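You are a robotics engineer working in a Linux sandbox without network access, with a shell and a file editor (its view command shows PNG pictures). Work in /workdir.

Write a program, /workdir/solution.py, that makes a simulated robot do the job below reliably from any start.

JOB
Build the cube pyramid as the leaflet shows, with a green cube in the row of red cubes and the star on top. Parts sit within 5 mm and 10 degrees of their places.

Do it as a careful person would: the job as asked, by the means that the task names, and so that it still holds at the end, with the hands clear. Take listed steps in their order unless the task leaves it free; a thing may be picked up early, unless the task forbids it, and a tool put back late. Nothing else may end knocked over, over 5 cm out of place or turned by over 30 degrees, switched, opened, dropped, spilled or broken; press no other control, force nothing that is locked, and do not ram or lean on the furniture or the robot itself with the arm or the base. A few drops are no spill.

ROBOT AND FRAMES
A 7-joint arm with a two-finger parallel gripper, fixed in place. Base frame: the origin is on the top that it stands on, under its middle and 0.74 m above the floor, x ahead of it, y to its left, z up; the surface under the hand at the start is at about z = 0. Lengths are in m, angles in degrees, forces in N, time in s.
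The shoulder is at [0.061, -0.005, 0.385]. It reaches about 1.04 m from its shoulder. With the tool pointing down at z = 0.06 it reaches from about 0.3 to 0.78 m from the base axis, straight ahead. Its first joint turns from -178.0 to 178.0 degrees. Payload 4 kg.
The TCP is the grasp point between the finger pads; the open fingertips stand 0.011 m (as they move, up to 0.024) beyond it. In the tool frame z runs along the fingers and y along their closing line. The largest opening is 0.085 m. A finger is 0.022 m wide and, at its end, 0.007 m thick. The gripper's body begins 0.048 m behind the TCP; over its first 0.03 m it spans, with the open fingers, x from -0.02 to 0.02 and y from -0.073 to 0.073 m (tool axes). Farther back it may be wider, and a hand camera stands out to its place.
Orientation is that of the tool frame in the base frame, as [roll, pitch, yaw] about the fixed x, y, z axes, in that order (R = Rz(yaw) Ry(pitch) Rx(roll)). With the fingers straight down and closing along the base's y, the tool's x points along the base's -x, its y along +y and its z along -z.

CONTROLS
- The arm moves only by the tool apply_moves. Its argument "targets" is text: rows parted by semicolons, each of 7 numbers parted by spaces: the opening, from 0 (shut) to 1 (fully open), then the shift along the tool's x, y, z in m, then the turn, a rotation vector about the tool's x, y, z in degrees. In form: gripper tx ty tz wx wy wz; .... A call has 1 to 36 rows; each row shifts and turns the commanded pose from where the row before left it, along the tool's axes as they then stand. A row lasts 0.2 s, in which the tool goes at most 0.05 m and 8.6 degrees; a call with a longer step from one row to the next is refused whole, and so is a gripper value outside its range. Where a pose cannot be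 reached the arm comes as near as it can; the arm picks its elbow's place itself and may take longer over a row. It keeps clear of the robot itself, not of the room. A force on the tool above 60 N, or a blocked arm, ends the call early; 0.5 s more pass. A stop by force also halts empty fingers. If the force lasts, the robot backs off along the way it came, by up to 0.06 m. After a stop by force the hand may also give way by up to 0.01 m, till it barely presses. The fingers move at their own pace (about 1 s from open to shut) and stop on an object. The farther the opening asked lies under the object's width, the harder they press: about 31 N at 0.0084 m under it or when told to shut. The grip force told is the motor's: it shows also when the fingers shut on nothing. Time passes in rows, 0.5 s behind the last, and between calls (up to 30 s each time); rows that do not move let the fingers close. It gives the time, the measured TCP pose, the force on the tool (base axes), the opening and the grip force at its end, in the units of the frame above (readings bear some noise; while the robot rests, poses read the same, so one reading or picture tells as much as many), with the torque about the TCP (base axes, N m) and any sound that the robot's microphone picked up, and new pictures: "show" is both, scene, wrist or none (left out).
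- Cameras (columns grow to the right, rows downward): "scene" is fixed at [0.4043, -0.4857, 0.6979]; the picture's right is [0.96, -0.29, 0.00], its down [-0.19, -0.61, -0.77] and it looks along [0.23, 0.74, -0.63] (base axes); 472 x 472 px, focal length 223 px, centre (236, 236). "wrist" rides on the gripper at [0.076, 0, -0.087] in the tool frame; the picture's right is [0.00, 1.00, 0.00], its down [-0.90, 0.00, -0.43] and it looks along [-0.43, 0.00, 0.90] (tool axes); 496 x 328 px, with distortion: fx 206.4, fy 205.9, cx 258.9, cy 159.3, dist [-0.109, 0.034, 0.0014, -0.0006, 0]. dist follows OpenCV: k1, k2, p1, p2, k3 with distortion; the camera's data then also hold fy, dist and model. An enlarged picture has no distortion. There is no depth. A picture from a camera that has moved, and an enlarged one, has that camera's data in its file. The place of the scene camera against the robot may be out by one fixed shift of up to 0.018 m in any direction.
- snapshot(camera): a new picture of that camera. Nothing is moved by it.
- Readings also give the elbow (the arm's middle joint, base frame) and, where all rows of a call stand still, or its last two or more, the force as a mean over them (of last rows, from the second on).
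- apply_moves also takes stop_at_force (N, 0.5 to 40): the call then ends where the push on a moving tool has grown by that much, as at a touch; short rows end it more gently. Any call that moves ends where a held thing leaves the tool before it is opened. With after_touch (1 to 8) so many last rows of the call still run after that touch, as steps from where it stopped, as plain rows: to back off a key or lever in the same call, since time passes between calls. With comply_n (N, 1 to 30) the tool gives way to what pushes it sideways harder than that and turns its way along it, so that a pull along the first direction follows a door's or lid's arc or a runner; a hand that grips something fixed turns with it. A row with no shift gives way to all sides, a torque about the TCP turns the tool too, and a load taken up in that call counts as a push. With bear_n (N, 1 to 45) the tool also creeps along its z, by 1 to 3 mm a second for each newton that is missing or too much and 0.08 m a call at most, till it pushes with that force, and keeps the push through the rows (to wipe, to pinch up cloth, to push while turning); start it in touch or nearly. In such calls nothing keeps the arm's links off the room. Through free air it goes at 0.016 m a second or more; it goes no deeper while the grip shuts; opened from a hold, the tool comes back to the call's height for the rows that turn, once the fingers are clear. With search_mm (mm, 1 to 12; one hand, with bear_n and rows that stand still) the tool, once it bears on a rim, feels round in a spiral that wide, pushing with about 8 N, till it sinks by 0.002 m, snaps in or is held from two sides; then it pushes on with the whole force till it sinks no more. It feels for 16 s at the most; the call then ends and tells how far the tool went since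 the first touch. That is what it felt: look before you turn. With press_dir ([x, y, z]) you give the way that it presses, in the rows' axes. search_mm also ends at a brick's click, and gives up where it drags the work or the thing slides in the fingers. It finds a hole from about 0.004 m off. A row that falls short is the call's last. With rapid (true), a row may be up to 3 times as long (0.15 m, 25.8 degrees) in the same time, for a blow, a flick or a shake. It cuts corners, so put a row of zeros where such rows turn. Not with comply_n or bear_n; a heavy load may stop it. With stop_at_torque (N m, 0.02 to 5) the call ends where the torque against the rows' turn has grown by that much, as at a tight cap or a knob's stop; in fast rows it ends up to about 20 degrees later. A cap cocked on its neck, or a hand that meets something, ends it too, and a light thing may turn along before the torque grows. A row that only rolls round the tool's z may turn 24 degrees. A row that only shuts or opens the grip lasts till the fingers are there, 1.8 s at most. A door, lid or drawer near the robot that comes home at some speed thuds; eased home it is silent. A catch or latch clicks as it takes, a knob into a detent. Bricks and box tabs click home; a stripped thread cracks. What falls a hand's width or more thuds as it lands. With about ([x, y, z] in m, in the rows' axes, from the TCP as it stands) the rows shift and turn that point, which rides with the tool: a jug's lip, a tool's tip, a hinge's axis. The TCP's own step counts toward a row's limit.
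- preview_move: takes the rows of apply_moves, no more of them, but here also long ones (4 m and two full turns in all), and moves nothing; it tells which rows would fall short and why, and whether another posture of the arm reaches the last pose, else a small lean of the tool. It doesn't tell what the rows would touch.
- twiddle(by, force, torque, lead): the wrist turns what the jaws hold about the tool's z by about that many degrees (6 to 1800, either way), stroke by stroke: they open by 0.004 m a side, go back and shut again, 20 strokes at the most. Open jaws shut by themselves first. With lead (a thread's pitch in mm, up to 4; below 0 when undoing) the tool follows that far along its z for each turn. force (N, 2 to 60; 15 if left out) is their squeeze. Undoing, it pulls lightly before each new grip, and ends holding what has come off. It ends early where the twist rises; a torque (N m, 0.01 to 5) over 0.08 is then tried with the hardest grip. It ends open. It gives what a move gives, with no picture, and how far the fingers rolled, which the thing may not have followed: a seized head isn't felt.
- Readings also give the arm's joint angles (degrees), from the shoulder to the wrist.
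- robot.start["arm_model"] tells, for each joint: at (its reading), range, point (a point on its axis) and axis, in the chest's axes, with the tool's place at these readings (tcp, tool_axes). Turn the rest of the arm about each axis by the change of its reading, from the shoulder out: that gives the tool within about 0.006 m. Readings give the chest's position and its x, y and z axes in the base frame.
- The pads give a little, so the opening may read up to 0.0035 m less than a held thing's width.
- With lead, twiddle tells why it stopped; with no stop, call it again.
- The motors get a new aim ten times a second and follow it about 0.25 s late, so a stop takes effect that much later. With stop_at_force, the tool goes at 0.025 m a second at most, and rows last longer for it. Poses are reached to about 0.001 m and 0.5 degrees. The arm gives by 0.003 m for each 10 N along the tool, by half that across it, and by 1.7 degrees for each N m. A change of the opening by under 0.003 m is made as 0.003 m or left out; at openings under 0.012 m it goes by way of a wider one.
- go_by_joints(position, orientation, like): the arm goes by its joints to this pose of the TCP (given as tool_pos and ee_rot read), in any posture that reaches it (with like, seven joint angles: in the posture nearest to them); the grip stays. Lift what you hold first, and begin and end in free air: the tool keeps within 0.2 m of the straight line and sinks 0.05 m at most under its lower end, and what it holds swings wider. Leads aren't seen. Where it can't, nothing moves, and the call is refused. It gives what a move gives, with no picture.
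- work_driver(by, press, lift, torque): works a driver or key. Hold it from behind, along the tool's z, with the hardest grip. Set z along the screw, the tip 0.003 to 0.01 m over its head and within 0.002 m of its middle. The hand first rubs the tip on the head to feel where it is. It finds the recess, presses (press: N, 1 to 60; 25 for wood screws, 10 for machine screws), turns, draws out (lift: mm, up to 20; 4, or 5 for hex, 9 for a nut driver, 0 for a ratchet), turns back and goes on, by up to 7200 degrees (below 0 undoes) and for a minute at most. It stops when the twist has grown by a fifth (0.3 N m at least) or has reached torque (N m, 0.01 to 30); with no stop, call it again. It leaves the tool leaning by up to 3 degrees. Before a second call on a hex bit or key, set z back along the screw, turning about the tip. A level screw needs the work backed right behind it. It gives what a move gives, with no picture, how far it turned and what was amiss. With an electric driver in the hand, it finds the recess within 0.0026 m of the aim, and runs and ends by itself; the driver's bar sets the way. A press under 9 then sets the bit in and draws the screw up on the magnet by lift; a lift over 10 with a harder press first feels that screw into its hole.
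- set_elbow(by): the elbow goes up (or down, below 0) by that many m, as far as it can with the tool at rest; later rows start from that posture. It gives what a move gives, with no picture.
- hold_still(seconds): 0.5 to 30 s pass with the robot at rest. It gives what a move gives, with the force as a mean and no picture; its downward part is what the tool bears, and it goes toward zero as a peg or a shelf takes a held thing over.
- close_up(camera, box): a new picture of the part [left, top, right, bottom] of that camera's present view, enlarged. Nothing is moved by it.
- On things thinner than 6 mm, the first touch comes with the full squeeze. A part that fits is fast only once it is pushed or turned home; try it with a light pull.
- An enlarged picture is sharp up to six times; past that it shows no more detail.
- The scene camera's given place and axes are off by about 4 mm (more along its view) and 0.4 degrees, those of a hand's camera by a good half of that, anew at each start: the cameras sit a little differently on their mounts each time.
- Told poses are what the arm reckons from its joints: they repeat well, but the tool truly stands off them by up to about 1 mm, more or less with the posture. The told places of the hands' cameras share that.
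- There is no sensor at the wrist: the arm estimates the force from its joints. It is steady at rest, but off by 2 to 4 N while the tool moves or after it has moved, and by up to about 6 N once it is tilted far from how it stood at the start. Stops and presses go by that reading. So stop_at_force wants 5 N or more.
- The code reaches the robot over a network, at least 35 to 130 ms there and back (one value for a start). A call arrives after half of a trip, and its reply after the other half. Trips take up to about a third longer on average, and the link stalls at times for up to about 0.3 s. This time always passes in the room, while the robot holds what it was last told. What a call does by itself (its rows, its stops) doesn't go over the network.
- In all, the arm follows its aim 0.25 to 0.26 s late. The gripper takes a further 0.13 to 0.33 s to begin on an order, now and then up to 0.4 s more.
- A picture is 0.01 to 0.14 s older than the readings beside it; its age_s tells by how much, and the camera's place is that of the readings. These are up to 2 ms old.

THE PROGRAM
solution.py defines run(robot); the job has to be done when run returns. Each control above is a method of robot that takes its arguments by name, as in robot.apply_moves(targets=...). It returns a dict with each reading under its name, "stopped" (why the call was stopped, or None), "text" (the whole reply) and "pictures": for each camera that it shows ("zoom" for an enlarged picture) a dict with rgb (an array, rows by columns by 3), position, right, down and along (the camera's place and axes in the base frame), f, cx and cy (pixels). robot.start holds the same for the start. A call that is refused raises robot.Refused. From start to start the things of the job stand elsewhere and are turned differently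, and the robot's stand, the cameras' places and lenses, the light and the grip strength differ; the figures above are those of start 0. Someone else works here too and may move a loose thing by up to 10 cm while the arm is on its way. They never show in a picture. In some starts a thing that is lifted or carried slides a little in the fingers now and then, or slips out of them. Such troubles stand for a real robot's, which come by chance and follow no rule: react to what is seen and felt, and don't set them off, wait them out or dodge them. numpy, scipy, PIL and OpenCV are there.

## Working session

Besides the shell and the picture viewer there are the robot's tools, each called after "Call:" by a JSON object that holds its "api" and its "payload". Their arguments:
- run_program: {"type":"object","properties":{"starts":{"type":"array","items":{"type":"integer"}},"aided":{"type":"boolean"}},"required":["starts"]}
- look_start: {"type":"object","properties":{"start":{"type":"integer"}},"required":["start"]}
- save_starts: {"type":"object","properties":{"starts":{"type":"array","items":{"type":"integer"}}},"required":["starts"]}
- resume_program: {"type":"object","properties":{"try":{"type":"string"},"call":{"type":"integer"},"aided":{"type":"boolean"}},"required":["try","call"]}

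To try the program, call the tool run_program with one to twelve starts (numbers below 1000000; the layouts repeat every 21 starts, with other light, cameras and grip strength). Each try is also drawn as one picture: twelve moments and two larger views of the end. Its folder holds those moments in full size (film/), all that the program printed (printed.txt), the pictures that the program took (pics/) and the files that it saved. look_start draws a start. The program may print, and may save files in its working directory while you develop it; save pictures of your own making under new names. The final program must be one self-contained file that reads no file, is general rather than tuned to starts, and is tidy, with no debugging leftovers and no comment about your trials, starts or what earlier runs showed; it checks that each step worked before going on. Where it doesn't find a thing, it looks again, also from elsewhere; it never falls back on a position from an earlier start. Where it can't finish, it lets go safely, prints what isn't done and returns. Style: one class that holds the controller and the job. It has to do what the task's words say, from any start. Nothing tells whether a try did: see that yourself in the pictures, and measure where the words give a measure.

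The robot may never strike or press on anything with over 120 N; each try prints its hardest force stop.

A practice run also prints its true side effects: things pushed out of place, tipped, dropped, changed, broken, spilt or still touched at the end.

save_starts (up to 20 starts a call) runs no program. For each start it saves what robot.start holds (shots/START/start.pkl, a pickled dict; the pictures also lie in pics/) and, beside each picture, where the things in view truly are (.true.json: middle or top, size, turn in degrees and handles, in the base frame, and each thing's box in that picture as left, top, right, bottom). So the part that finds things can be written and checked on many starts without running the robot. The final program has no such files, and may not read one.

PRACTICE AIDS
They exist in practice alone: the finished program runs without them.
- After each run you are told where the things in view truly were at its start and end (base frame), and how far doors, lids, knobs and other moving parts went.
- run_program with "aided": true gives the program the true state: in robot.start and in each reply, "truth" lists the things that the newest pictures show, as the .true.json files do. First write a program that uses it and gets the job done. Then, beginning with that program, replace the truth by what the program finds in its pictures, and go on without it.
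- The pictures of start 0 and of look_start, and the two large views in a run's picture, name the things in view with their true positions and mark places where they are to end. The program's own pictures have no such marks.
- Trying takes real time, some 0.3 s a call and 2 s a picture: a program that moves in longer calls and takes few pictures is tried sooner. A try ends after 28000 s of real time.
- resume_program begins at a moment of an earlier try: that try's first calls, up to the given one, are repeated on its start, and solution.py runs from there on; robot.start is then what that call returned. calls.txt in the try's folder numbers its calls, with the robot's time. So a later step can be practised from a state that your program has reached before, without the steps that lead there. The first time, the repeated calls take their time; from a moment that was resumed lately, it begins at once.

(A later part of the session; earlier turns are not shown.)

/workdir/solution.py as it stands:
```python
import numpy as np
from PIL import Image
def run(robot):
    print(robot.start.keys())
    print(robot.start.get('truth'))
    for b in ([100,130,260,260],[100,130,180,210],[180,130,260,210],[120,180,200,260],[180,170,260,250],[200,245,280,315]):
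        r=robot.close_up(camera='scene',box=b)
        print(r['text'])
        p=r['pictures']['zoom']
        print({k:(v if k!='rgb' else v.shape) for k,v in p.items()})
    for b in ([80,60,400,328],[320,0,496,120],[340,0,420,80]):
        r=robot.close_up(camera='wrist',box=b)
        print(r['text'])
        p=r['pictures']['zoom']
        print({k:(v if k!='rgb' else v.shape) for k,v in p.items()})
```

Call:
{"api": "run_program", "payload": {"starts": [13], "aided": true}}

```text
start 13: the program ran to its end; ended at 1 s after 9 calls; force stops 0; side effects: none; picture: runs/003_start13/film.png
truly, at the start (base frame, m): cube middle [0.656, 0.571, 0.018], turned 28.0 degrees; cube middle [0.701, 0.346, 0.018], turned -41.0 degrees; cube middle [0.212, 0.03, 0.018], turned -174.0 degrees; cube middle [0.544, 0.197, 0.018], turned 77.0 degrees; cube middle [0.32, 0.44, 0.018], turned -31.0 degrees; cube middle [0.374, 0.512, 0.018], turned 123.0 degrees; cube middle [0.131, 0.28, 0.018], turned -80.0 degrees; cube middle [0.614, 0.326, 0.018], turned -51.0 degrees; cube middle [0.341, 0.166, 0.018], turned -14.0 degrees; cube middle [0.379, -0.099, 0.018], turned 15.0 degrees; cube middle [0.518, 0.294, 0.018], turned -127.0 degrees; cube middle [0.505, 0.505, 0.018], turned 175.0 degrees; cube middle [0.313, 0.238, 0.018], turned -166.0 degrees; cube middle [0.833, 0.589, 0.018], turned -26.0 degrees; cube middle [0.633, 0.413, 0.018], turned 72.0 degrees; star topper middle [0.374, 0.36, 0.032], turned 168.0 degrees
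truly, at the end (base frame, m): cube middle [0.656, 0.571, 0.018], turned 28.0 degrees; cube middle [0.701, 0.346, 0.018], turned -41.0 degrees; cube middle [0.212, 0.03, 0.018], turned -174.0 degrees; cube middle [0.544, 0.197, 0.018], turned 77.0 degrees; cube middle [0.32, 0.44, 0.018], turned -31.0 degrees; cube middle [0.374, 0.512, 0.018], turned 123.0 degrees; cube middle [0.131, 0.28, 0.018], turned -80.0 degrees; cube middle [0.614, 0.326, 0.018], turned -51.0 degrees; cube middle [0.341, 0.166, 0.018], turned -14.0 degrees; cube middle [0.379, -0.099, 0.018], turned 15.0 degrees; cube middle [0.518, 0.294, 0.018], turned -127.0 degrees; cube middle [0.505, 0.505, 0.018], turned 175.0 degrees; cube middle [0.313, 0.238, 0.018], turned -166.0 degrees; cube middle [0.833, 0.589, 0.018], turned -26.0 degrees; cube middle [0.633, 0.413, 0.018], turned 72.0 degrees; star topper middle [0.374, 0.36, 0.032], turned 168.0 degrees
e_s': 0.036, 'rgb': (472, 472, 3)}
5.90 times; it has an f, cx and cy of its own
{'position': array([0.4027, 0.4916, 0.693 ]), 'right': array([-0.951 , -0.3092,  0.    ]), 'down': array([-0.2749,  0.8455, -0.4578]), 'along': array([ 0.1416, -0.4354, -0.8891]), 'f': 1237.2, 'cx': 802.4, 'cy': 625.4, 'age_s': 0.026, 'rgb': (472, 472, 3)}
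5.90 times; it has an f, cx and cy of its own
{'position': array([0.4027, 0.4916, 0.693 ]), 'right': array([-0.951 , -0.3092,  0.    ]), 'down': array([-0.2749,  0.8455, -0.4578]), 'along': array([ 0.1416, -0.4354, -0.8891]), 'f': 1237.2, 'cx': 330.4, 'cy': 625.4, 'age_s': 0.026, 'rgb': (472, 472, 3)}
5.90 times; it has an f, cx and cy of its own
{'position': array([0.4027, 0.4916, 0.693 ]), 'right': array([-0.951 , -0.3092,  0.    ]), 'down': array([-0.2749,  0.8455, -0.4578]), 'along': array([ 0.1416, -0.4354, -0.8891]), 'f': 1237.2, 'cx': 684.4, 'cy': 330.4, 'age_s': 0.05, 'rgb': (472, 472, 3)}
5.90 times; it has an f, cx and cy of its own
{'position': array([0.4027, 0.4916, 0.693 ]), 'right': array([-0.951 , -0.3092,  0.    ]), 'down': array([-0.2749,  0.8455, -0.4578]), 'along': array([ 0.1416, -0.4354, -0.8891]), 'f': 1237.2, 'cx': 330.4, 'cy': 389.4, 'age_s': 0.05, 'rgb': (472, 472, 3)}
5.90 times; it has an f, cx and cy of its own
{'position': array([0.4027, 0.4916, 0.693 ]), 'right': array([-0.951 , -0.3092,  0.    ]), 'down': array([-0.2749,  0.8455, -0.4578]), 'along': array([ 0.1416, -0.4354, -0.8891]), 'f': 1237.2, 'cx': 212.4, 'cy': -23.6, 'age_s': 0.03, 'rgb': (472, 472, 3)}
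1.11 times; it has an f, cx and cy of its own
{'position': array([0.463 , 0.0776, 0.4187]), 'right': array([4.e-04, 1.e+00, 5.e-04]), 'down': array([ 9.022e-01, -6.000e-04,  4.315e-01]), 'along': array([ 4.315e-01,  2.000e-04, -9.022e-01]), 'f': 228.5, 'cx': 270.5, 'cy': 120.3, 'age_s': 0.031, 'rgb': (324, 496, 3)}
2.39 times; it has an f, cx and cy of its own
{'position': array([0.463 , 0.0776, 0.4187]), 'right': array([4.e-04, 1.e+00, 4.e-04]), 'down': array([ 9.022e-01, -6.000e-04,  4.314e-01]), 'along': array([ 4.314e-01,  2.000e-04, -9.022e-01]), 'f': 493.5, 'cx': -137.7, 'cy': 419.8, 'age_s': 0.021, 'rgb': (324, 496, 3)}
3.46 times; it has an f, cx and cy of its own
{'position': array([0.463 , 0.0776, 0.4187]), 'right': array([4.e-04, 1.e+00, 4.e-04]), 'down': array([ 9.022e-01, -6.000e-04,  4.314e-01]), 'along': array([ 4.314e-01,  2.000e-04, -9.022e-01]), 'f': 714.9, 'cx': -204.5, 'cy': 609.5, 'age_s': 0.021, 'rgb': (324, 496, 3)}
```

```bash
cd /workdir; ls runs/003_start13 runs/003_start13/pics; cat runs/003_start13/calls.txt; head -c 2500 runs/003_start13/printed.txt; python3 -c "
import cv2,glob,numpy as np
f=sorted(glob.glob('runs/003_start13/pics/*zoom*.png'))
print(f)
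ims=[cv2.imread(x) for x in f[:6]]
cv2.imwrite('dev/a.png',np.vstack([np.hstack(ims[:3]),np.hstack(ims[3:])]))
"
```

```text
runs/003_start13:
calls.txt
film
film.png
pics
printed.txt
solution.py

runs/003_start13/pics:
000_scene.json
000_scene.png
000_wrist.json
000_wrist.png
001_zoom.json
001_zoom.png
002_zoom.json
002_zoom.png
003_zoom.json
003_zoom.png
004_zoom.json
004_zoom.png
005_zoom.json
005_zoom.png
006_zoom.json
006_zoom.png
007_zoom.json
007_zoom.png
008_zoom.json
008_zoom.png
009_zoom.json
009_zoom.png
1 0.1 s close_up
2 0.2 s close_up
3 0.3 s close_up
4 0.3 s close_up
5 0.5 s close_up
6 0.5 s close_up
7 0.6 s close_up
8 0.7 s close_up
9 0.8 s close_up
dict_keys(['stopped', 'text', 'time', 'tool_pos', 'ee_rot', 'contact_force', 'ft_torque', 'gripper_width', 'gripper_force', 'joint angles', 'elbow', 'chest position', 'chest axes', 'truth', 'pictures', 'arm_model'])
[{'name': 'cube', 'centre': [0.656, 0.571, 0.018], 'size': [0.036, 0.036, 0.036], 'yaw': 28.0, 'tilt': 0, 'foot_top_z': [0.0, 0.036]}, {'name': 'cube', 'centre': [0.701, 0.346, 0.018], 'size': [0.036, 0.036, 0.036], 'yaw': -41.0, 'tilt': 0, 'foot_top_z': [0.0, 0.036]}, {'name': 'cube', 'centre': [0.212, 0.03, 0.018], 'size': [0.036, 0.036, 0.036], 'yaw': -174.0, 'tilt': 0, 'foot_top_z': [0.0, 0.036]}, {'name': 'cube', 'centre': [0.544, 0.197, 0.018], 'size': [0.036, 0.036, 0.036], 'yaw': 77.0, 'tilt': 0, 'foot_top_z': [0.0, 0.036]}, {'name': 'cube', 'centre': [0.32, 0.44, 0.018], 'size': [0.036, 0.036, 0.036], 'yaw': -31.0, 'tilt': 0, 'foot_top_z': [0.0, 0.036]}, {'name': 'cube', 'centre': [0.374, 0.512, 0.018], 'size': [0.036, 0.036, 0.036], 'yaw': 123.0, 'tilt': 0, 'foot_top_z': [0.0, 0.036]}, {'name': 'cube', 'centre': [0.131, 0.28, 0.018], 'size': [0.036, 0.036, 0.036], 'yaw': -80.0, 'tilt': 0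, 'foot_top_z': [0.0, 0.036]}, {'name': 'cube', 'centre': [0.614, 0.326, 0.018], 'size': [0.036, 0.036, 0.036], 'yaw': -51.0, 'tilt': 0, 'foot_top_z': [0.0, 0.036]}, {'name': 'cube', 'centre': [0.341, 0.166, 0.018], 'size': [0.036, 0.036, 0.036], 'yaw': -14.0, 'tilt': 0, 'foot_top_z': [0.0, 0.036]}, {'name': 'cube', 'centre': [0.379, -0.099, 0.018], 'size': [0.036, 0.036, 0.036], 'yaw': 15.0, 'tilt': 0, 'foot_top_z': [0.0, 0.036]}, {'name': 'cube', 'centre': [0.518, 0.294, 0.018], 'size': [0.036, 0.036, 0.036], 'yaw': -127.0, 'tilt': 0, 'foot_top_z': [0.0, 0.036]}, {'name': 'cube', 'centre': [0.505, 0.505, 0.018], 'size': [0.036, 0.036, 0.036], 'yaw': 175.0, 'tilt': 0, 'foot_top_z': [0.0, 0.036]}, {'name': 'cube', 'centre': [0.313, 0.238, 0.018], 'size': [0.036, 0.036, 0.036], 'yaw': -166.0, 'tilt': 0, 'foot_top_z': [0.0, 0.036]}, {'name': 'cube', 'centre': [0.833, 0.589, 0.018], 'size': [0.036, 0.036, 0.036], 'yaw': -26.0, 'tilt': 0, 'foot_top_z': [0.0, 0.036]}, {'name': 'cube', 'centre': [0.633, 0.413, 0.018], 'size': [0.036, 0.036, 0.036], 'yaw': 72.0, 'tilt': 0, 'foot_top_z': [0.0, 0.036]}, {'name': 'star topper', 'centre': [0.374, 0.36, 0.032], 'size': [0.053, 0.043, 0.063], 'yaw': 168.0, 'tilt': 0, 'foot_top_z': [0.0, 0.063]}]
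2.95 times; it has an f, cx and cy of its own
{'position': array([0.4027, 0.4916, 0.693 ]), 'right': array([-0.951 , -0.3['runs/003_start13/pics/001_zoom.png', 'runs/003_start13/pics/002_zoom.png', 'runs/003_start13/pics/003_zoom.png', 'runs/003_start13/pics/004_zoom.png', 'runs/003_start13/pics/005_zoom.png', 'runs/003_start13/pics/006_zoom.png', 'runs/003_start13/pics/007_zoom.png', 'runs/003_start13/pics/008_zoom.png', 'runs/003_start13/pics/009_zoom.png']
```

View /workdir/dev/a.png

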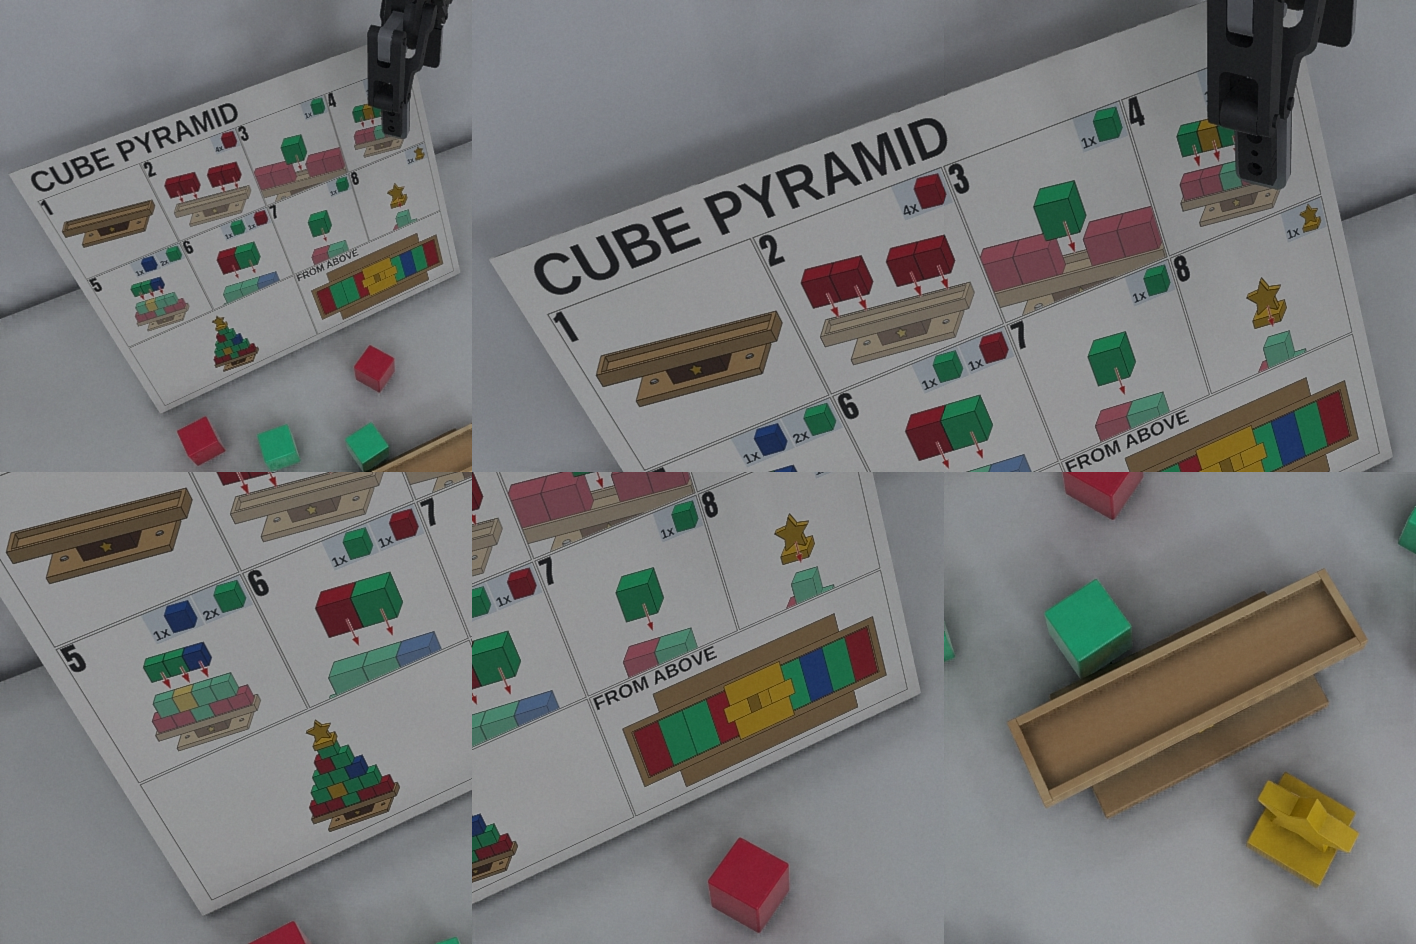

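Call:
{"api": "save_starts", "payload": {"starts": [20,21,22,23,24,25,26,27,28,29,30,31,32,33,34,35,36,37,38,39]}}

```text
shots/20: start.pkl, pics/000_scene.true.json, pics/000_wrist.true.json
shots/21: start.pkl, pics/000_scene.true.json, pics/000_wrist.true.json
shots/22: start.pkl, pics/000_scene.true.json, pics/000_wrist.true.json
shots/23: start.pkl, pics/000_scene.true.json, pics/000_wrist.true.json
shots/24: start.pkl, pics/000_scene.true.json, pics/000_wrist.true.json
shots/25: start.pkl, pics/000_scene.true.json, pics/000_wrist.true.json
shots/26: start.pkl, pics/000_scene.true.json, pics/000_wrist.true.json
shots/27: start.pkl, pics/000_scene.true.json, pics/000_wrist.true.json
shots/28: start.pkl, pics/000_scene.true.json, pics/000_wrist.true.json
shots/29: start.pkl, pics/000_scene.true.json, pics/000_wrist.true.json
shots/30: start.pkl, pics/000_scene.true.json, pics/000_wrist.true.json
shots/31: start.pkl, pics/000_scene.true.json, pics/000_wrist.true.json
shots/32: start.pkl, pics/000_scene.true.json, pics/000_wrist.true.json
shots/33: start.pkl, pics/000_scene.true.json, pics/000_wrist.true.json
shots/34: start.pkl, pics/000_scene.true.json, pics/000_wrist.true.json
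shots/35: start.pkl, pics/000_scene.true.json, pics/000_wrist.true.json
shots/36: start.pkl, pics/000_scene.true.json, pics/000_wrist.true.json
shots/37: start.pkl, pics/000_scene.true.json, pics/000_wrist.true.json
shots/38: start.pkl, pics/000_scene.true.json, pics/000_wrist.true.json
shots/39: start.pkl, pics/000_scene.true.json, pics/000_wrist.true.json
```

```bash
cd /workdir; cat > dev/dist.py <<'E'
import json,numpy as np,pickle
for i in list(range(23))+[34]:
    th={}
    for c in ('scene','wrist'):
        for t in json.load(open(f'shots/{i}/pics/000_{c}.true.json'))['things']:
            th[tuple(t['centre'])]=t
    s=pickle.load(open(f'shots/{i}/start.pkl','rb'))
    r=sorted((round(float(np.hypot(t['centre'][0]-0.06,t['centre'][1])),2),t['name'][0]) for t in th.values())
    print(i,len(th),' '.join(f'{a}{"*" if b=="s" else ""}' for a,b in r), s['arm_model']['point'][0], set(t['name'] for t in th.values())-{'cube','star topper'}, set(tuple(t['size']) for t in th.values() if t['name']=='cube'))
E
python3 dev/dist.py
```

```text
0 16 0.18 0.28 0.3 0.36 0.37 0.37 0.45 0.46 0.52 0.53 0.54 0.56 0.63 0.71 0.73* 0.74 [0.06, 0.0, -0.1283] set() {(0.036, 0.036, 0.036)}
1 16 0.28 0.31 0.36 0.37 0.46 0.47 0.47 0.52 0.52 0.55 0.57 0.61* 0.64 0.7 0.77 0.78 [0.06, 0.0, -0.1283] set() {(0.036, 0.036, 0.036)}
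2 16 0.18 0.19 0.26 0.32 0.32 0.35 0.35 0.39 0.42 0.46 0.49 0.51 0.54 0.6 0.66* 0.79 [0.06, 0.0, -0.1283] set() {(0.036, 0.036, 0.036)}
3 16 0.27 0.28 0.28 0.28 0.3 0.33 0.4 0.4 0.44 0.45 0.47 0.56 0.6* 0.63 0.72 0.78 [0.06, 0.0, -0.1283] set() {(0.036, 0.036, 0.036)}
4 16 0.25 0.32 0.34 0.4 0.41 0.44 0.45 0.49 0.53 0.54* 0.56 0.56 0.67 0.74 0.79 0.82 [0.06, 0.0, -0.1283] set() {(0.036, 0.036, 0.036)}
5 16 0.25 0.3 0.34 0.37 0.38* 0.43 0.45 0.47 0.5 0.52 0.53 0.57 0.59 0.74 0.75 0.82 [0.06, 0.0, -0.1283] set() {(0.036, 0.036, 0.036)}
6 16 0.24 0.3 0.32 0.33 0.33 0.37 0.4 0.4 0.5 0.52 0.52 0.56 0.58 0.6 0.66 0.72* [0.06, 0.0, -0.1283] set() {(0.036, 0.036, 0.036)}
7 16 0.26 0.32 0.38 0.4 0.42 0.43 0.43 0.44 0.5 0.54* 0.6 0.67 0.69 0.7 0.74 0.79 [0.06, 0.0, -0.1283] set() {(0.036, 0.036, 0.036)}
8 16 0.12 0.22 0.28 0.39 0.41 0.44 0.49 0.51 0.55 0.61 0.62 0.62 0.68 0.7 0.79 0.8* [0.06, 0.0, -0.1283] set() {(0.036, 0.036, 0.036)}
9 16 0.22 0.27 0.32 0.34 0.37 0.41 0.43 0.48 0.49 0.52 0.56 0.61 0.62 0.62 0.7* 0.72 [0.06, 0.0, -0.1283] set() {(0.036, 0.036, 0.036)}
10 16 0.3 0.31 0.31 0.36 0.38 0.39 0.44 0.47 0.51 0.64 0.69 0.71 0.72 0.78 0.83* 0.85 [0.06, 0.0, -0.1283] set() {(0.036, 0.036, 0.036)}
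11 16 0.21 0.31* 0.32 0.39 0.39 0.46 0.48 0.54 0.55 0.56 0.6 0.63 0.68 0.72 0.8 0.86 [0.06, 0.0, -0.1283] set() {(0.036, 0.036, 0.036)}
12 16 0.25 0.3 0.32 0.35 0.36 0.37 0.46 0.51 0.54 0.55 0.63 0.64 0.65* 0.75 0.83 0.84 [0.06, 0.0, -0.1283] set() {(0.036, 0.036, 0.036)}
13 16 0.15 0.29 0.33 0.33 0.35 0.48* 0.51 0.52 0.54 0.6 0.64 0.67 0.71 0.73 0.83 0.97 [0.06, 0.0, -0.1283] set() {(0.036, 0.036, 0.036)}
14 16 0.13 0.28 0.29 0.3 0.33 0.36 0.43 0.43 0.45 0.52 0.52 0.54 0.59 0.65 0.76 0.82* [0.06, 0.0, -0.1283] set() {(0.036, 0.036, 0.036)}
15 15 0.22 0.23 0.27 0.29 0.29 0.33 0.35 0.41 0.41 0.48 0.49 0.52* 0.57 0.71 0.78 [0.06, 0.0, -0.1283] set() {(0.036, 0.036, 0.036)}
16 16 0.19 0.24 0.24 0.25 0.28 0.36 0.4 0.42 0.43 0.46 0.51 0.52 0.6 0.63 0.64 0.69* [0.06, 0.0, -0.1283] set() {(0.036, 0.036, 0.036)}
17 16 0.19 0.21 0.25 0.33 0.38 0.42 0.48 0.53 0.55 0.56 0.62 0.63 0.66* 0.7 0.72 0.76 [0.06, 0.0, -0.1283] set() {(0.036, 0.036, 0.036)}
18 16 0.29 0.32 0.33 0.41 0.46 0.47 0.47 0.55 0.61 0.61* 0.64 0.67 0.7 0.76 0.79 0.82 [0.06, 0.0, -0.1283] set() {(0.036, 0.036, 0.036)}
19 16 0.2 0.21 0.25 0.26 0.33 0.35 0.36 0.45* 0.49 0.49 0.55 0.56 0.6 0.65 0.76 0.76 [0.06, 0.0, -0.1283] set() {(0.036, 0.036, 0.036)}
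20 16 0.16 0.35 0.39 0.39 0.39* 0.43 0.47 0.52 0.6 0.6 0.63 0.65 0.67 0.77 0.83 0.84 [0.06, 0.0, -0.1283] set() {(0.036, 0.036, 0.036)}
21 16 0.18 0.28 0.3 0.36 0.37 0.37 0.45 0.46 0.52 0.53 0.54 0.56 0.63 0.71 0.73* 0.74 [0.06, 0.0, -0.1283] set() {(0.036, 0.036, 0.036)}
22 16 0.29 0.31 0.36 0.37 0.46 0.47 0.47 0.52 0.52 0.55 0.57 0.61* 0.64 0.7 0.77 0.78 [0.06, 0.0, -0.1283] set() {(0.036, 0.036, 0.036)}
34 16 0.15 0.29 0.33 0.33 0.35 0.48* 0.51 0.52 0.54 0.6 0.64 0.67 0.71 0.73 0.83 0.97 [0.06, 0.0, -0.1283] set() {(0.036, 0.036, 0.036)}
```

View /workdir/runs/003_start13/film.png

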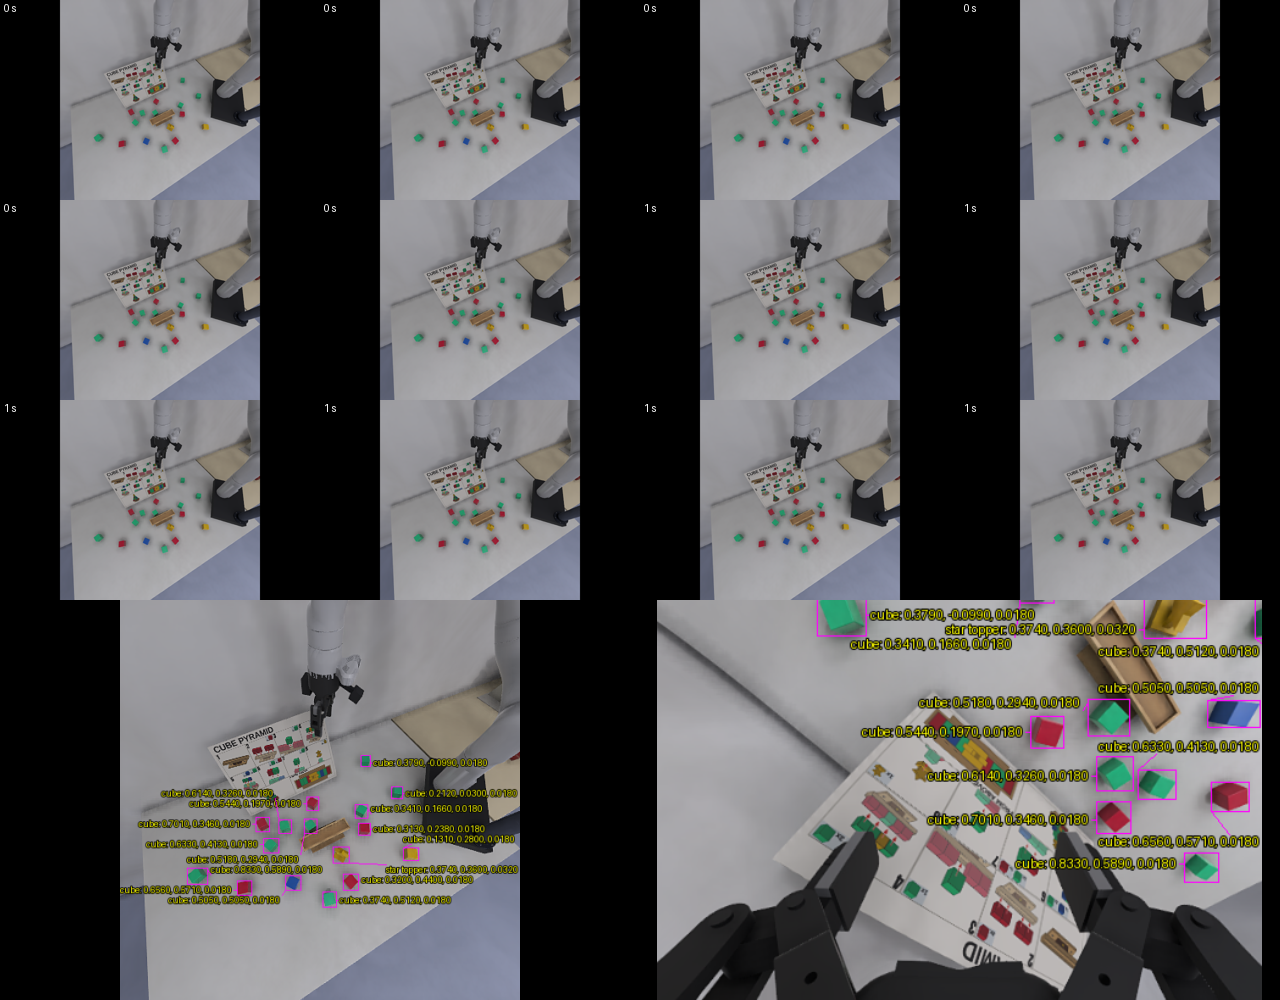

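```bash
cd /workdir; ls runs/003_start13/film; cat runs/003_start13/pics/007_zoom.json; cat > dev/lib.py <<'E'
import numpy as np
from scipy.spatial.transform import Rotation as Rot
def pose(r):
    return np.array(r['tool_pos'],float), Rot.from_euler('xyz',r['ee_rot'],degrees=True).as_matrix()
def down(yaw,tilt=0):
    # tool x (camera side) toward heading yaw; tilt leans z toward +x
    return Rot.from_euler('z',yaw,degrees=True).as_matrix()@np.diag([1.,-1,-1])@Rot.from_euler('y',tilt,degrees=True).as_matrix()
def rows(p0,R0,p1,R1,g,step=0.045,ang=8):
    rv=Rot.from_matrix(R0.T@R1).as_rotvec()
    n=max(1,int(np.ceil(max(np.linalg.norm(p1-p0)/step,np.degrees(np.linalg.norm(rv))/ang))))
    out=[];R=R0
    for i in range(n):
        out.append([g,*(R.T@(p1-p0)/n),*np.degrees(rv/n)])
        R=R@Rot.from_rotvec(rv/n).as_matrix()
    return out
def txt(rs): return '; '.join(' '.join(f'{v:.5f}' for v in r) for r in rs)
class Dev:
    def __init__(s,robot):
        s.robot=robot; s.r=robot.start; s.g=1
    def go(s,p,R=None,g=None,step=0.045,**k):
        if g is not None: s.g=g
        p0,R0=pose(s.r)
        if R is None: R=R0
        p=np.array(p,float)
        rs=rows(p0,R0,p,R,s.g,step)
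        for i in range(0,len(rs),36):
            s.r=s.robot.apply_moves(targets=txt(rs[i:i+36]),**(k if i+36>=len(rs) else {}))
        p1,R1=pose(s.r)
        print('go',p.round(4),'err mm',((p1-p)*1000).round(1),'deg',np.degrees(Rot.from_matrix(R1@R.T).as_rotvec()).round(2),s.r['joint angles'],s.r['stopped'],s.r['time'],'F',s.r['contact_force'],s.r['gripper_width'],s.r['gripper_force'])
        return s.r
    def zoom(s,box,cam='wrist'):
        return s.robot.close_up(camera=cam,box=box)['pictures']['zoom']
E
cat dev/lib.py > solution.py; cat >> solution.py <<'E'
def run(robot):
    d=Dev(robot)
    c=np.array([0.462,0.10,0])
    r=d.go([0.42,0.1,0.3],down(150)); print(r['text'])
    r=d.go([0.44,0.1,0.25],down(90))
    for yaw,tilt,dist in ((90,0,0.2),(0,0,0.2),(-90,0,0.2),(-90,0,0.13),(0,0,0.13),(90,0,0.13)):
        R=down(yaw,tilt)
        d.go(c+[0,0,dist]-R[:,0]*0.02,R,show='wrist')
        d.zoom([130,0,390,172])
    # oblique views of front and back
    R=down(-90,-35); d.go([0.44,0.1,0.2],down(0)); d.go(c+[0,-0.08,0.13],R,show='both'); d.zoom([130,40,390,212])
    d.go([0.44,0.1,0.2],down(0))
    R=down(90,-25); d.go(c+[0,0.05,0.14],R,show='both'); d.zoom([130,40,390,212])
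    print(robot.preview_move(targets='1 0 0 0.5 0 0 0; 1 0 0 0.9 0 0 0'))
E
```

```text
00_0s.png
01_0s.png
02_0s.png
03_0s.png
04_0s.png
05_0s.png
06_1s.png
07_1s.png
08_1s.png
09_1s.png
10_1s.png
11_1s.png
{"position": [0.463, 0.0776, 0.4187], "right": [0.0004, 1.0, 0.0005], "down": [0.9022, -0.0006, 0.4315], "along": [0.4315, 0.0002, -0.9022], "f": 228.5, "cx": 270.5, "cy": 120.3, "age_s": 0.031}
```

Call:
{"api": "run_program", "payload": {"starts": [0]}}

```text
start 0: the program ran to its end; ended at 31 s after 21 calls; force stops 0; side effects: none; picture: runs/005_start0/film.png
truly, at the start (base frame, m): cube middle [0.431, 0.265, 0.018], turned 153.0 degrees; cube middle [0.388, 0.171, 0.018], turned -90.0 degrees; cube middle [0.767, -0.028, 0.018], turned -53.0 degrees; cube middle [0.466, 0.188, 0.018], turned 99.0 degrees; cube middle [0.593, -0.088, 0.018], turned -75.0 degrees; cube middle [0.426, -0.076, 0.018], turned -164.0 degrees; cube middle [0.56, 0.249, 0.018], turned 165.0 degrees; cube middle [0.578, 0.132, 0.018], turned -49.0 degrees; cube middle [0.8, 0.041, 0.018], turned 131.0 degrees; cube middle [0.667, 0.162, 0.018], turned -3.0 degrees; cube middle [0.282, 0.165, 0.018], turned 38.0 degrees; cube middle [0.154, 0.159, 0.018], turned 152.0 degrees; cube middle [0.577, 0.017, 0.018], turned -164.0 degrees; cube middle [0.415, 0.036, 0.018], turned 55.0 degrees; cube middle [0.243, 0.235, 0.018], turned 5.0 degrees; star topper middle [0.776, 0.138, 0.032], turned -159.0 degrees
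truly, at the end (base frame, m): cube middle [0.431, 0.265, 0.018], turned 153.0 degrees; cube middle [0.388, 0.171, 0.018], turned -90.0 degrees; cube middle [0.767, -0.028, 0.018], turned -53.0 degrees; cube middle [0.466, 0.188, 0.018], turned 99.0 degrees; cube middle [0.593, -0.088, 0.018], turned -75.0 degrees; cube middle [0.426, -0.076, 0.018], turned -164.0 degrees; cube middle [0.56, 0.249, 0.018], turned 165.0 degrees; cube middle [0.578, 0.132, 0.018], turned -49.0 degrees; cube middle [0.8, 0.041, 0.018], turned 131.0 degrees; cube middle [0.667, 0.162, 0.018], turned -3.0 degrees; cube middle [0.282, 0.165, 0.018], turned 38.0 degrees; cube middle [0.154, 0.159, 0.018], turned 152.0 degrees; cube middle [0.577, 0.017, 0.018], turned -164.0 degrees; cube middle [0.415, 0.036, 0.018], turned 55.0 degrees; cube middle [0.243, 0.235, 0.018], turned 5.0 degrees; star topper middle [0.776, 0.138, 0.032], turned -159.0 degrees
.7, 126.6] None 1.5 F [-0.5, 1.0, 2.2] 0.0853 0.2
time: 1.5
tool_pos: [0.42, 0.0995, 0.3004]
ee_rot: [179.9, -0.2, 149.9]
contact_force: [-0.5, 1.0, 2.2]
ft_torque: [-0.21, -0.07, 0.15]
gripper_width: 0.0853
gripper_force: 0.2
joint angles: [-2.2, 17.6, -22.1, 108.2, 7.7, 55.7, 126.6]
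elbow: [0.1849, -0.0111, 0.787]
joints allow a turn about the tool's z of: [360.0, -110.0]
chest position: [-0.0001, 0.0, 0.3847]
chest axes: [[1.0, 0.0, 0.0], [0.0, 1.0, 0.0], [0.0, 0.0, 1.0]]
go [0.44 0.1  0.25] err mm [-0.2 -0.3 -0.2] deg [-0.1  0.1 -0. ] [8.9, 23.1, -7.6, 109.9, 4.2, 47.4, 71.2] None 3.7 F [-1.5, 0.5, 1.8] 0.0853 0.1
go [0.462 0.08  0.2  ] err mm [ 0.5  0.7 -1. ] deg [-0.1  0.1  0.1] [6.2, 30.2, -6.9, 110.0, 5.5, 40.2, 73.7] None 4.8 F [0.8, 0.2, 1.2] 0.0853 0.1
go [0.442 0.1   0.2  ] err mm [ 0.  -0.5  1.2] deg [ 0.2 -0.2 -0.4] [27.9, 28.5, 18.6, 114.0, -14.1, 39.4, -0.8] None 7.9 F [1.2, 1.6, 0.5] 0.0853 0.1
go [0.462 0.12  0.2  ] err mm [-0.6  0.4 -0.5] deg [-0.2 -0.   0.2] [46.3, 35.8, 43.5, 109.7, -32.7, 47.7, -75.0] None 11.1 F [-1.7, 3.7, 0.4] 0.0853 0.1
go [0.462 0.12  0.13 ] err mm [-0.2 -0.9  0.3] deg [-0.   0.3 -0. ] [40.7, 43.0, 36.1, 112.3, -40.6, 38.3, -68.6] None 12.3 F [-1.6, 2.6, 0.6] 0.0853 0.0
go [0.442 0.1   0.13 ] err mm [1.3 0.7 1.1] deg [ 0.2 -0.3  0.3] [22.6, 37.1, 11.5, 116.7, -15.5, 27.3, 0.8] None 15.4 F [-1.0, 1.4, 1.4] 0.0853 0.1
go [0.462 0.08  0.13 ] err mm [-0.6  0.  -0.5] deg [-0.1  0.  -0.3] [2.4, 39.2, -12.5, 113.1, 16.4, 29.5, 63.2] None 18.6 F [-1.4, 2.0, -2.1] 0.0853 0.1
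go [0.44 0.1  0.2 ] err mm [0.7 0.2 0.6] deg [0.1 0.  0. ] [23.7, 28.1, 12.7, 113.8, -9.6, 39.0, -5.0] None 21.8 F [-0.8, 2.8, -2.0] 0.0853 0.1
go [0.462 0.02  0.13 ] err mm [-0.6 -0.9 -0.4] deg [ 0.1  -0.08 -0.06] [-12.4, 47.5, 13.8, 110.2, -54.6, 55.2, -21.8] None 24.8 F [-0.4, 1.2, 1.6] 0.0853 0.1
go [0.44 0.1  0.2 ] err mm [ 0.4  0.7 -0.5] deg [-0.3 -0.   0.2] [24.1, 28.3, 12.7, 113.8, -9.1, 38.9, -5.6] None 28.0 F [0.4, 0.0, -0.4] 0.0853 0.1
go [0.462 0.15  0.14 ] err mm [-0.9 -0.  -0.1] deg [0.2 0.  0.1] [35.4, 46.3, 1.0, 97.7, 24.6, 53.3, 37.6] None 31.1 F [0.0, 1.4, 0.5] 0.0853 0.1
{'stopped': None, 'text': 'would fall short: row 2 (row 2: joint 2 at its end (1 is at the shoulder); short by 0.748 m and 0.0 degrees; no clear posture reaches the last pose from here)', 'would fall short': 'row 2 (row 2: joint 2 at its end (1 is at the shoulder); short by 0.748 m and 0.0 degrees; no clear posture reaches the last pose from here)', 'pictures': {}}
```

```bash
cd /workdir; cat > dev/sheet.py <<'E'
import cv2,glob,numpy as np,sys
def sheet(files,out,cols=3,w=496,h=328):
    ims=[]
    for f in files:
        im=cv2.imread(f) if isinstance(f,str) else f
        s=min(w/im.shape[1],h/im.shape[0])
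        im=cv2.resize(im,None,fx=s,fy=s,interpolation=cv2.INTER_AREA)
        c=np.zeros((h,w,3),np.uint8); c[:im.shape[0],:im.shape[1]]=im[:h,:w]
        if isinstance(f,str): cv2.putText(c,f.split('/')[-1][:-4],(3,14),0,0.45,(0,255,255),1)
        ims.append(c)
    while len(ims)%cols: ims.append(np.zeros_like(ims[0]))
    cv2.imwrite(out,np.vstack([np.hstack(ims[i:i+cols]) for i in range(0,len(ims),cols)]))
if __name__=='__main__':
    sheet(sys.argv[2:],'dev/a.png',int(sys.argv[1]))
E
ls runs/005_start0/pics/*.png; python3 dev/sheet.py 3 runs/005_start0/pics/*zoom.png $(ls runs/005_start0/pics/*wrist.png | tail -4)
```

```text
runs/005_start0/pics/000_scene.png
runs/005_start0/pics/000_wrist.png
runs/005_start0/pics/003_wrist.png
runs/005_start0/pics/004_zoom.png
runs/005_start0/pics/005_wrist.png
runs/005_start0/pics/007_zoom.png
runs/005_start0/pics/008_wrist.png
runs/005_start0/pics/009_zoom.png
runs/005_start0/pics/010_wrist.png
runs/005_start0/pics/011_zoom.png
runs/005_start0/pics/012_wrist.png
runs/005_start0/pics/014_zoom.png
runs/005_start0/pics/015_wrist.png
runs/005_start0/pics/016_zoom.png
runs/005_start0/pics/019_scene.png
runs/005_start0/pics/019_wrist.png
runs/005_start0/pics/020_zoom.png
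runs/005_start0/pics/022_scene.png
runs/005_start0/pics/022_wrist.png
runs/005_start0/pics/023_zoom.png
```

View /workdir/dev/a.png

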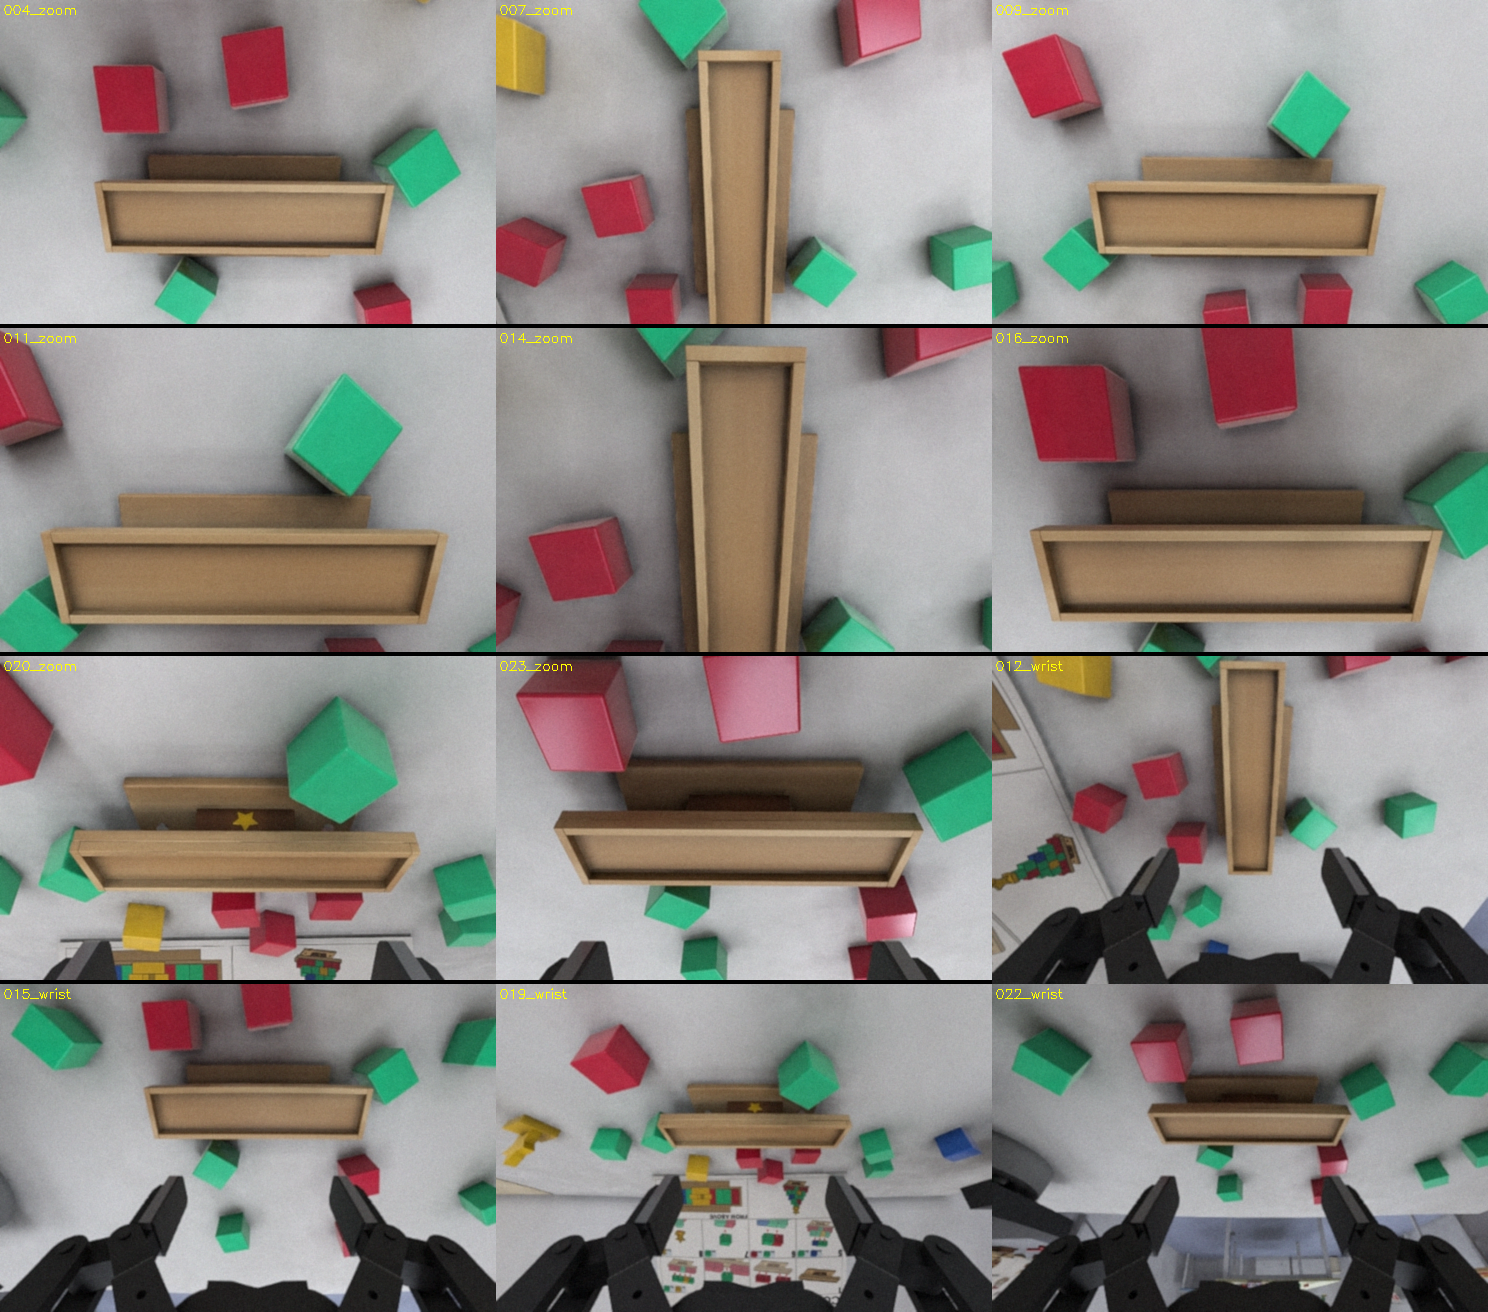

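```bash
cd /workdir; cat > dev/meas.py <<'E'
import json,cv2,numpy as np,glob
from scipy.optimize import least_squares
from scipy.spatial.transform import Rotation as Rot
from scipy.ndimage import map_coordinates
def load(f):
    j=json.load(open(f[:-4]+'.json')); im=cv2.imread(f)[...,::-1]
    R=np.array([j['right'],j['down'],j['along']]); u,_,vt=np.linalg.svd(R)
    return dict(im=im,C=np.array(j['position']),R=u@vt,f=j['f'],c=np.array([j['cx'],j['cy']])-0.5,j=j)
def proj(v,P,cal=np.zeros(6)):
    q=(P-v['C'])@v['R'].T
    q=(q-cal[:3])@Rot.from_rotvec(cal[3:]).as_matrix()
    return q[...,:2]/q[...,2:]*v['f']+v['c']
def tri(obs):
    def r(P): return np.concatenate([proj(v,P)-p for v,p in obs])
    s=least_squares(r,[0.45,0.1,0.05]); return s.x.round(4),np.abs(s.fun).max().round(1)
if __name__=='__main__':
    V={int(f.split('/')[-1][:3]):load(f) for f in glob.glob('runs/005_start0/pics/*zoom.png')}
    # rim corners
    print(tri([(V[4],(95,183)),(V[9],(1375-992,255)),(V[16],(1032-992,530-328))]))
    print(tri([(V[4],(394,186)),(V[9],(1097-992,255)),(V[16],(1442-992,531-328))]))
    print(tri([(V[4],(383,254)),(V[9],(1089-992,185)),(V[11],(42,535-328))]))
    print(tri([(V[4],(106,251)),(V[9],(1385-992,187)),(V[11],(447,535-328))]))
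    print('base',tri([(V[4],(147,155)),(V[16],(1108-992,490-328)),(V[23],(612-496,765-656))]))
    print('base',tri([(V[9],(1142-992,158)),(V[11],(119,495-328)),(V[20],(124,782-656))]))
    print('star',tri([(V[20],(245,820-656))]))
E
python3 dev/meas.py
```

```text
(array([0.3602, 0.1245, 0.0381]), np.float64(1.4))
(array([0.5593, 0.1234, 0.042 ]), np.float64(1.5))
(array([0.5597, 0.0762, 0.04  ]), np.float64(1.5))
(array([0.3605, 0.0771, 0.0382]), np.float64(0.7))
base (array([0.3889, 0.1401, 0.0061]), np.float64(1.9))
base (array([0.5311, 0.0612, 0.003 ]), np.float64(0.7))
star (array([0.4608, 0.0799, 0.0157]), np.float64(0.0))
```

```bash
cd /workdir; cat > dev/ba.py <<'E'
import sys; sys.path.insert(0,'dev')
from meas import *
V={int(f.split('/')[-1][:3]):load(f) for f in glob.glob('runs/005_start0/pics/*zoom.png')}
for v in V.values(): v['g']=cv2.GaussianBlur(v['im'].astype(np.float32),(0,0),0.8)
def rect(x,y,a,L,W,z,n=(24,8)):
    c,s=np.cos(a),np.sin(a); u=np.array([c,s,0]); w=np.array([-s,c,0]); o=np.array([x,y,z])
    P=[];N=[]
    for d,t,hl,hw,k in ((w,u,L/2,W/2,n[0]),(-w,u,L/2,W/2,n[0]),(u,w,W/2,L/2,n[1]),(-u,w,W/2,L/2,n[1])):
        for q in np.linspace(-.8,.8,k): P.append(o+d*hw+t*hl*q); N.append(d)
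    return np.array(P),np.array(N)
def find(v,P,N,cal,reach,sign=None):
    T=np.cross(N,[0,0,1.])
    p=proj(v,P,cal); t=proj(v,P+T*1e-3,cal)-p; t/=np.linalg.norm(t,axis=1)[:,None]
    n=np.c_[-t[:,1],t[:,0]]; n*=np.sign(((proj(v,P+N*1e-3,cal)-p)*n).sum(1))[:,None]
    s=np.arange(-reach-1,reach+1.01,.5)
    g=p[:,None,None]+s[None,:,None,None]*n[:,None,None]+np.arange(-2,3)[None,None,:,None]*t[:,None,None]
    pr=np.stack([map_coordinates(v['g'][...,k],[g[...,1],g[...,0]],order=1,mode='nearest').mean(2) for k in range(3)],-1)
    d=pr[:,2:]-pr[:,:-2]; m=np.linalg.norm(d,axis=2) if sign is None else sign*d.sum(2)/1.7
    k=m[:,1:-1].argmax(1)+1; i=np.arange(len(k)); a,b,c=m[i,k-1],m[i,k],m[i,k+1]
    off=s[1:-1][k]+.25*(a-c)/np.minimum(a-2*b+c,-1e-6)
    ok=(b>4)&(b>=a)&(b>=c)&(p[:,0]>5)&(p[:,1]>5)&(p[:,0]<490)&(p[:,1]<318)
    return p+off[:,None]*n,n,ok
cubes=np.array([[0.388,0.171,np.radians(-90)],[0.466,0.188,np.radians(99)],[0.578,0.132,np.radians(-49)],[0.415,0.036,np.radians(55)]])
x=np.r_[np.zeros(6),0.46,0.1003,0,0.199,0.047,0.189,0.038,0.040,0.036,cubes.ravel()]
def model(x):
    M=[(*rect(*x[6:9],x[9],x[10],x[13]),None),(*rect(*x[6:9],x[11],x[12],x[13]),1)]
    for c in x[15:].reshape(-1,3): M.append((*rect(*c,x[14],x[14],0.0357,(8,8)),None))
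    return M
for reach in (6,4,3,2,1.5):
    obs=[]
    for k,v in V.items():
        for j,(P,N,sg) in enumerate(model(x)):
            q,n,ok=find(v,P,N,x[:6],reach,sg)
            facing=((v['C']-P)*N).sum(1)>0
            if j!=1: ok&=~facing
            obs.append((v,j,q,n,ok))
    def res(x):
        M=model(x)
        return np.concatenate([((proj(v,M[j][0],x[:6])-q)*n).sum(1)[ok] for v,j,q,n,ok in obs])
    s=least_squares(res,x,loss='soft_l1',f_scale=.4,x_scale=1e-3); x=s.x
    print(reach,np.median(np.abs(s.fun)).round(2),len(s.fun),(x[:3]*1e3).round(2),np.degrees(x[3:6]).round(2),(x[6:15]*1e3).round(2))
print(x[15:].reshape(-1,3)-cubes)
np.save('dev/x0.npy',x)
E
python3 dev/ba.py
```

```text
6 0.38 1132 [-0.16 -0.2  -0.62] [-0.34  0.28 -0.5 ] [460.04  99.87   3.43 197.22  47.91 187.68  38.16  42.54  35.82]
4 0.31 1177 [-0.11  0.06 -0.76] [-0.29  0.24 -0.4 ] [460.02  99.78   0.5  197.54  48.48 187.69  38.16  42.69  35.74]
3 0.32 1189 [-0.1   0.03 -0.84] [-0.3   0.23 -0.39] [4.6003e+02 9.9790e+01 2.2000e-01 1.9764e+02 4.8460e+01 1.8774e+02
 3.8160e+01 4.2700e+01 3.5750e+01]
2 0.31 1179 [-0.07 -0.1  -0.6 ] [-0.32  0.22 -0.36] [ 4.6003e+02  9.9800e+01 -2.0000e-01  1.9744e+02  4.8390e+01  1.8755e+02
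  3.8130e+01  4.2650e+01  3.5810e+01]
1.5 0.28 1174 [ 0.09 -0.05 -0.52] [-0.3   0.14 -0.21] [460.05  99.81  -3.08 197.38  48.36 187.47  38.11  42.65  35.79]
[[ 7.24261017e-05  8.23066982e-04 -2.53843272e-03]
 [ 7.56712016e-04  8.79329368e-04 -7.28053451e-03]
 [ 1.41028876e-03  9.25295127e-05 -1.05247832e-02]
 [-6.83362510e-04 -8.12907352e-04  1.12798509e-03]]
```

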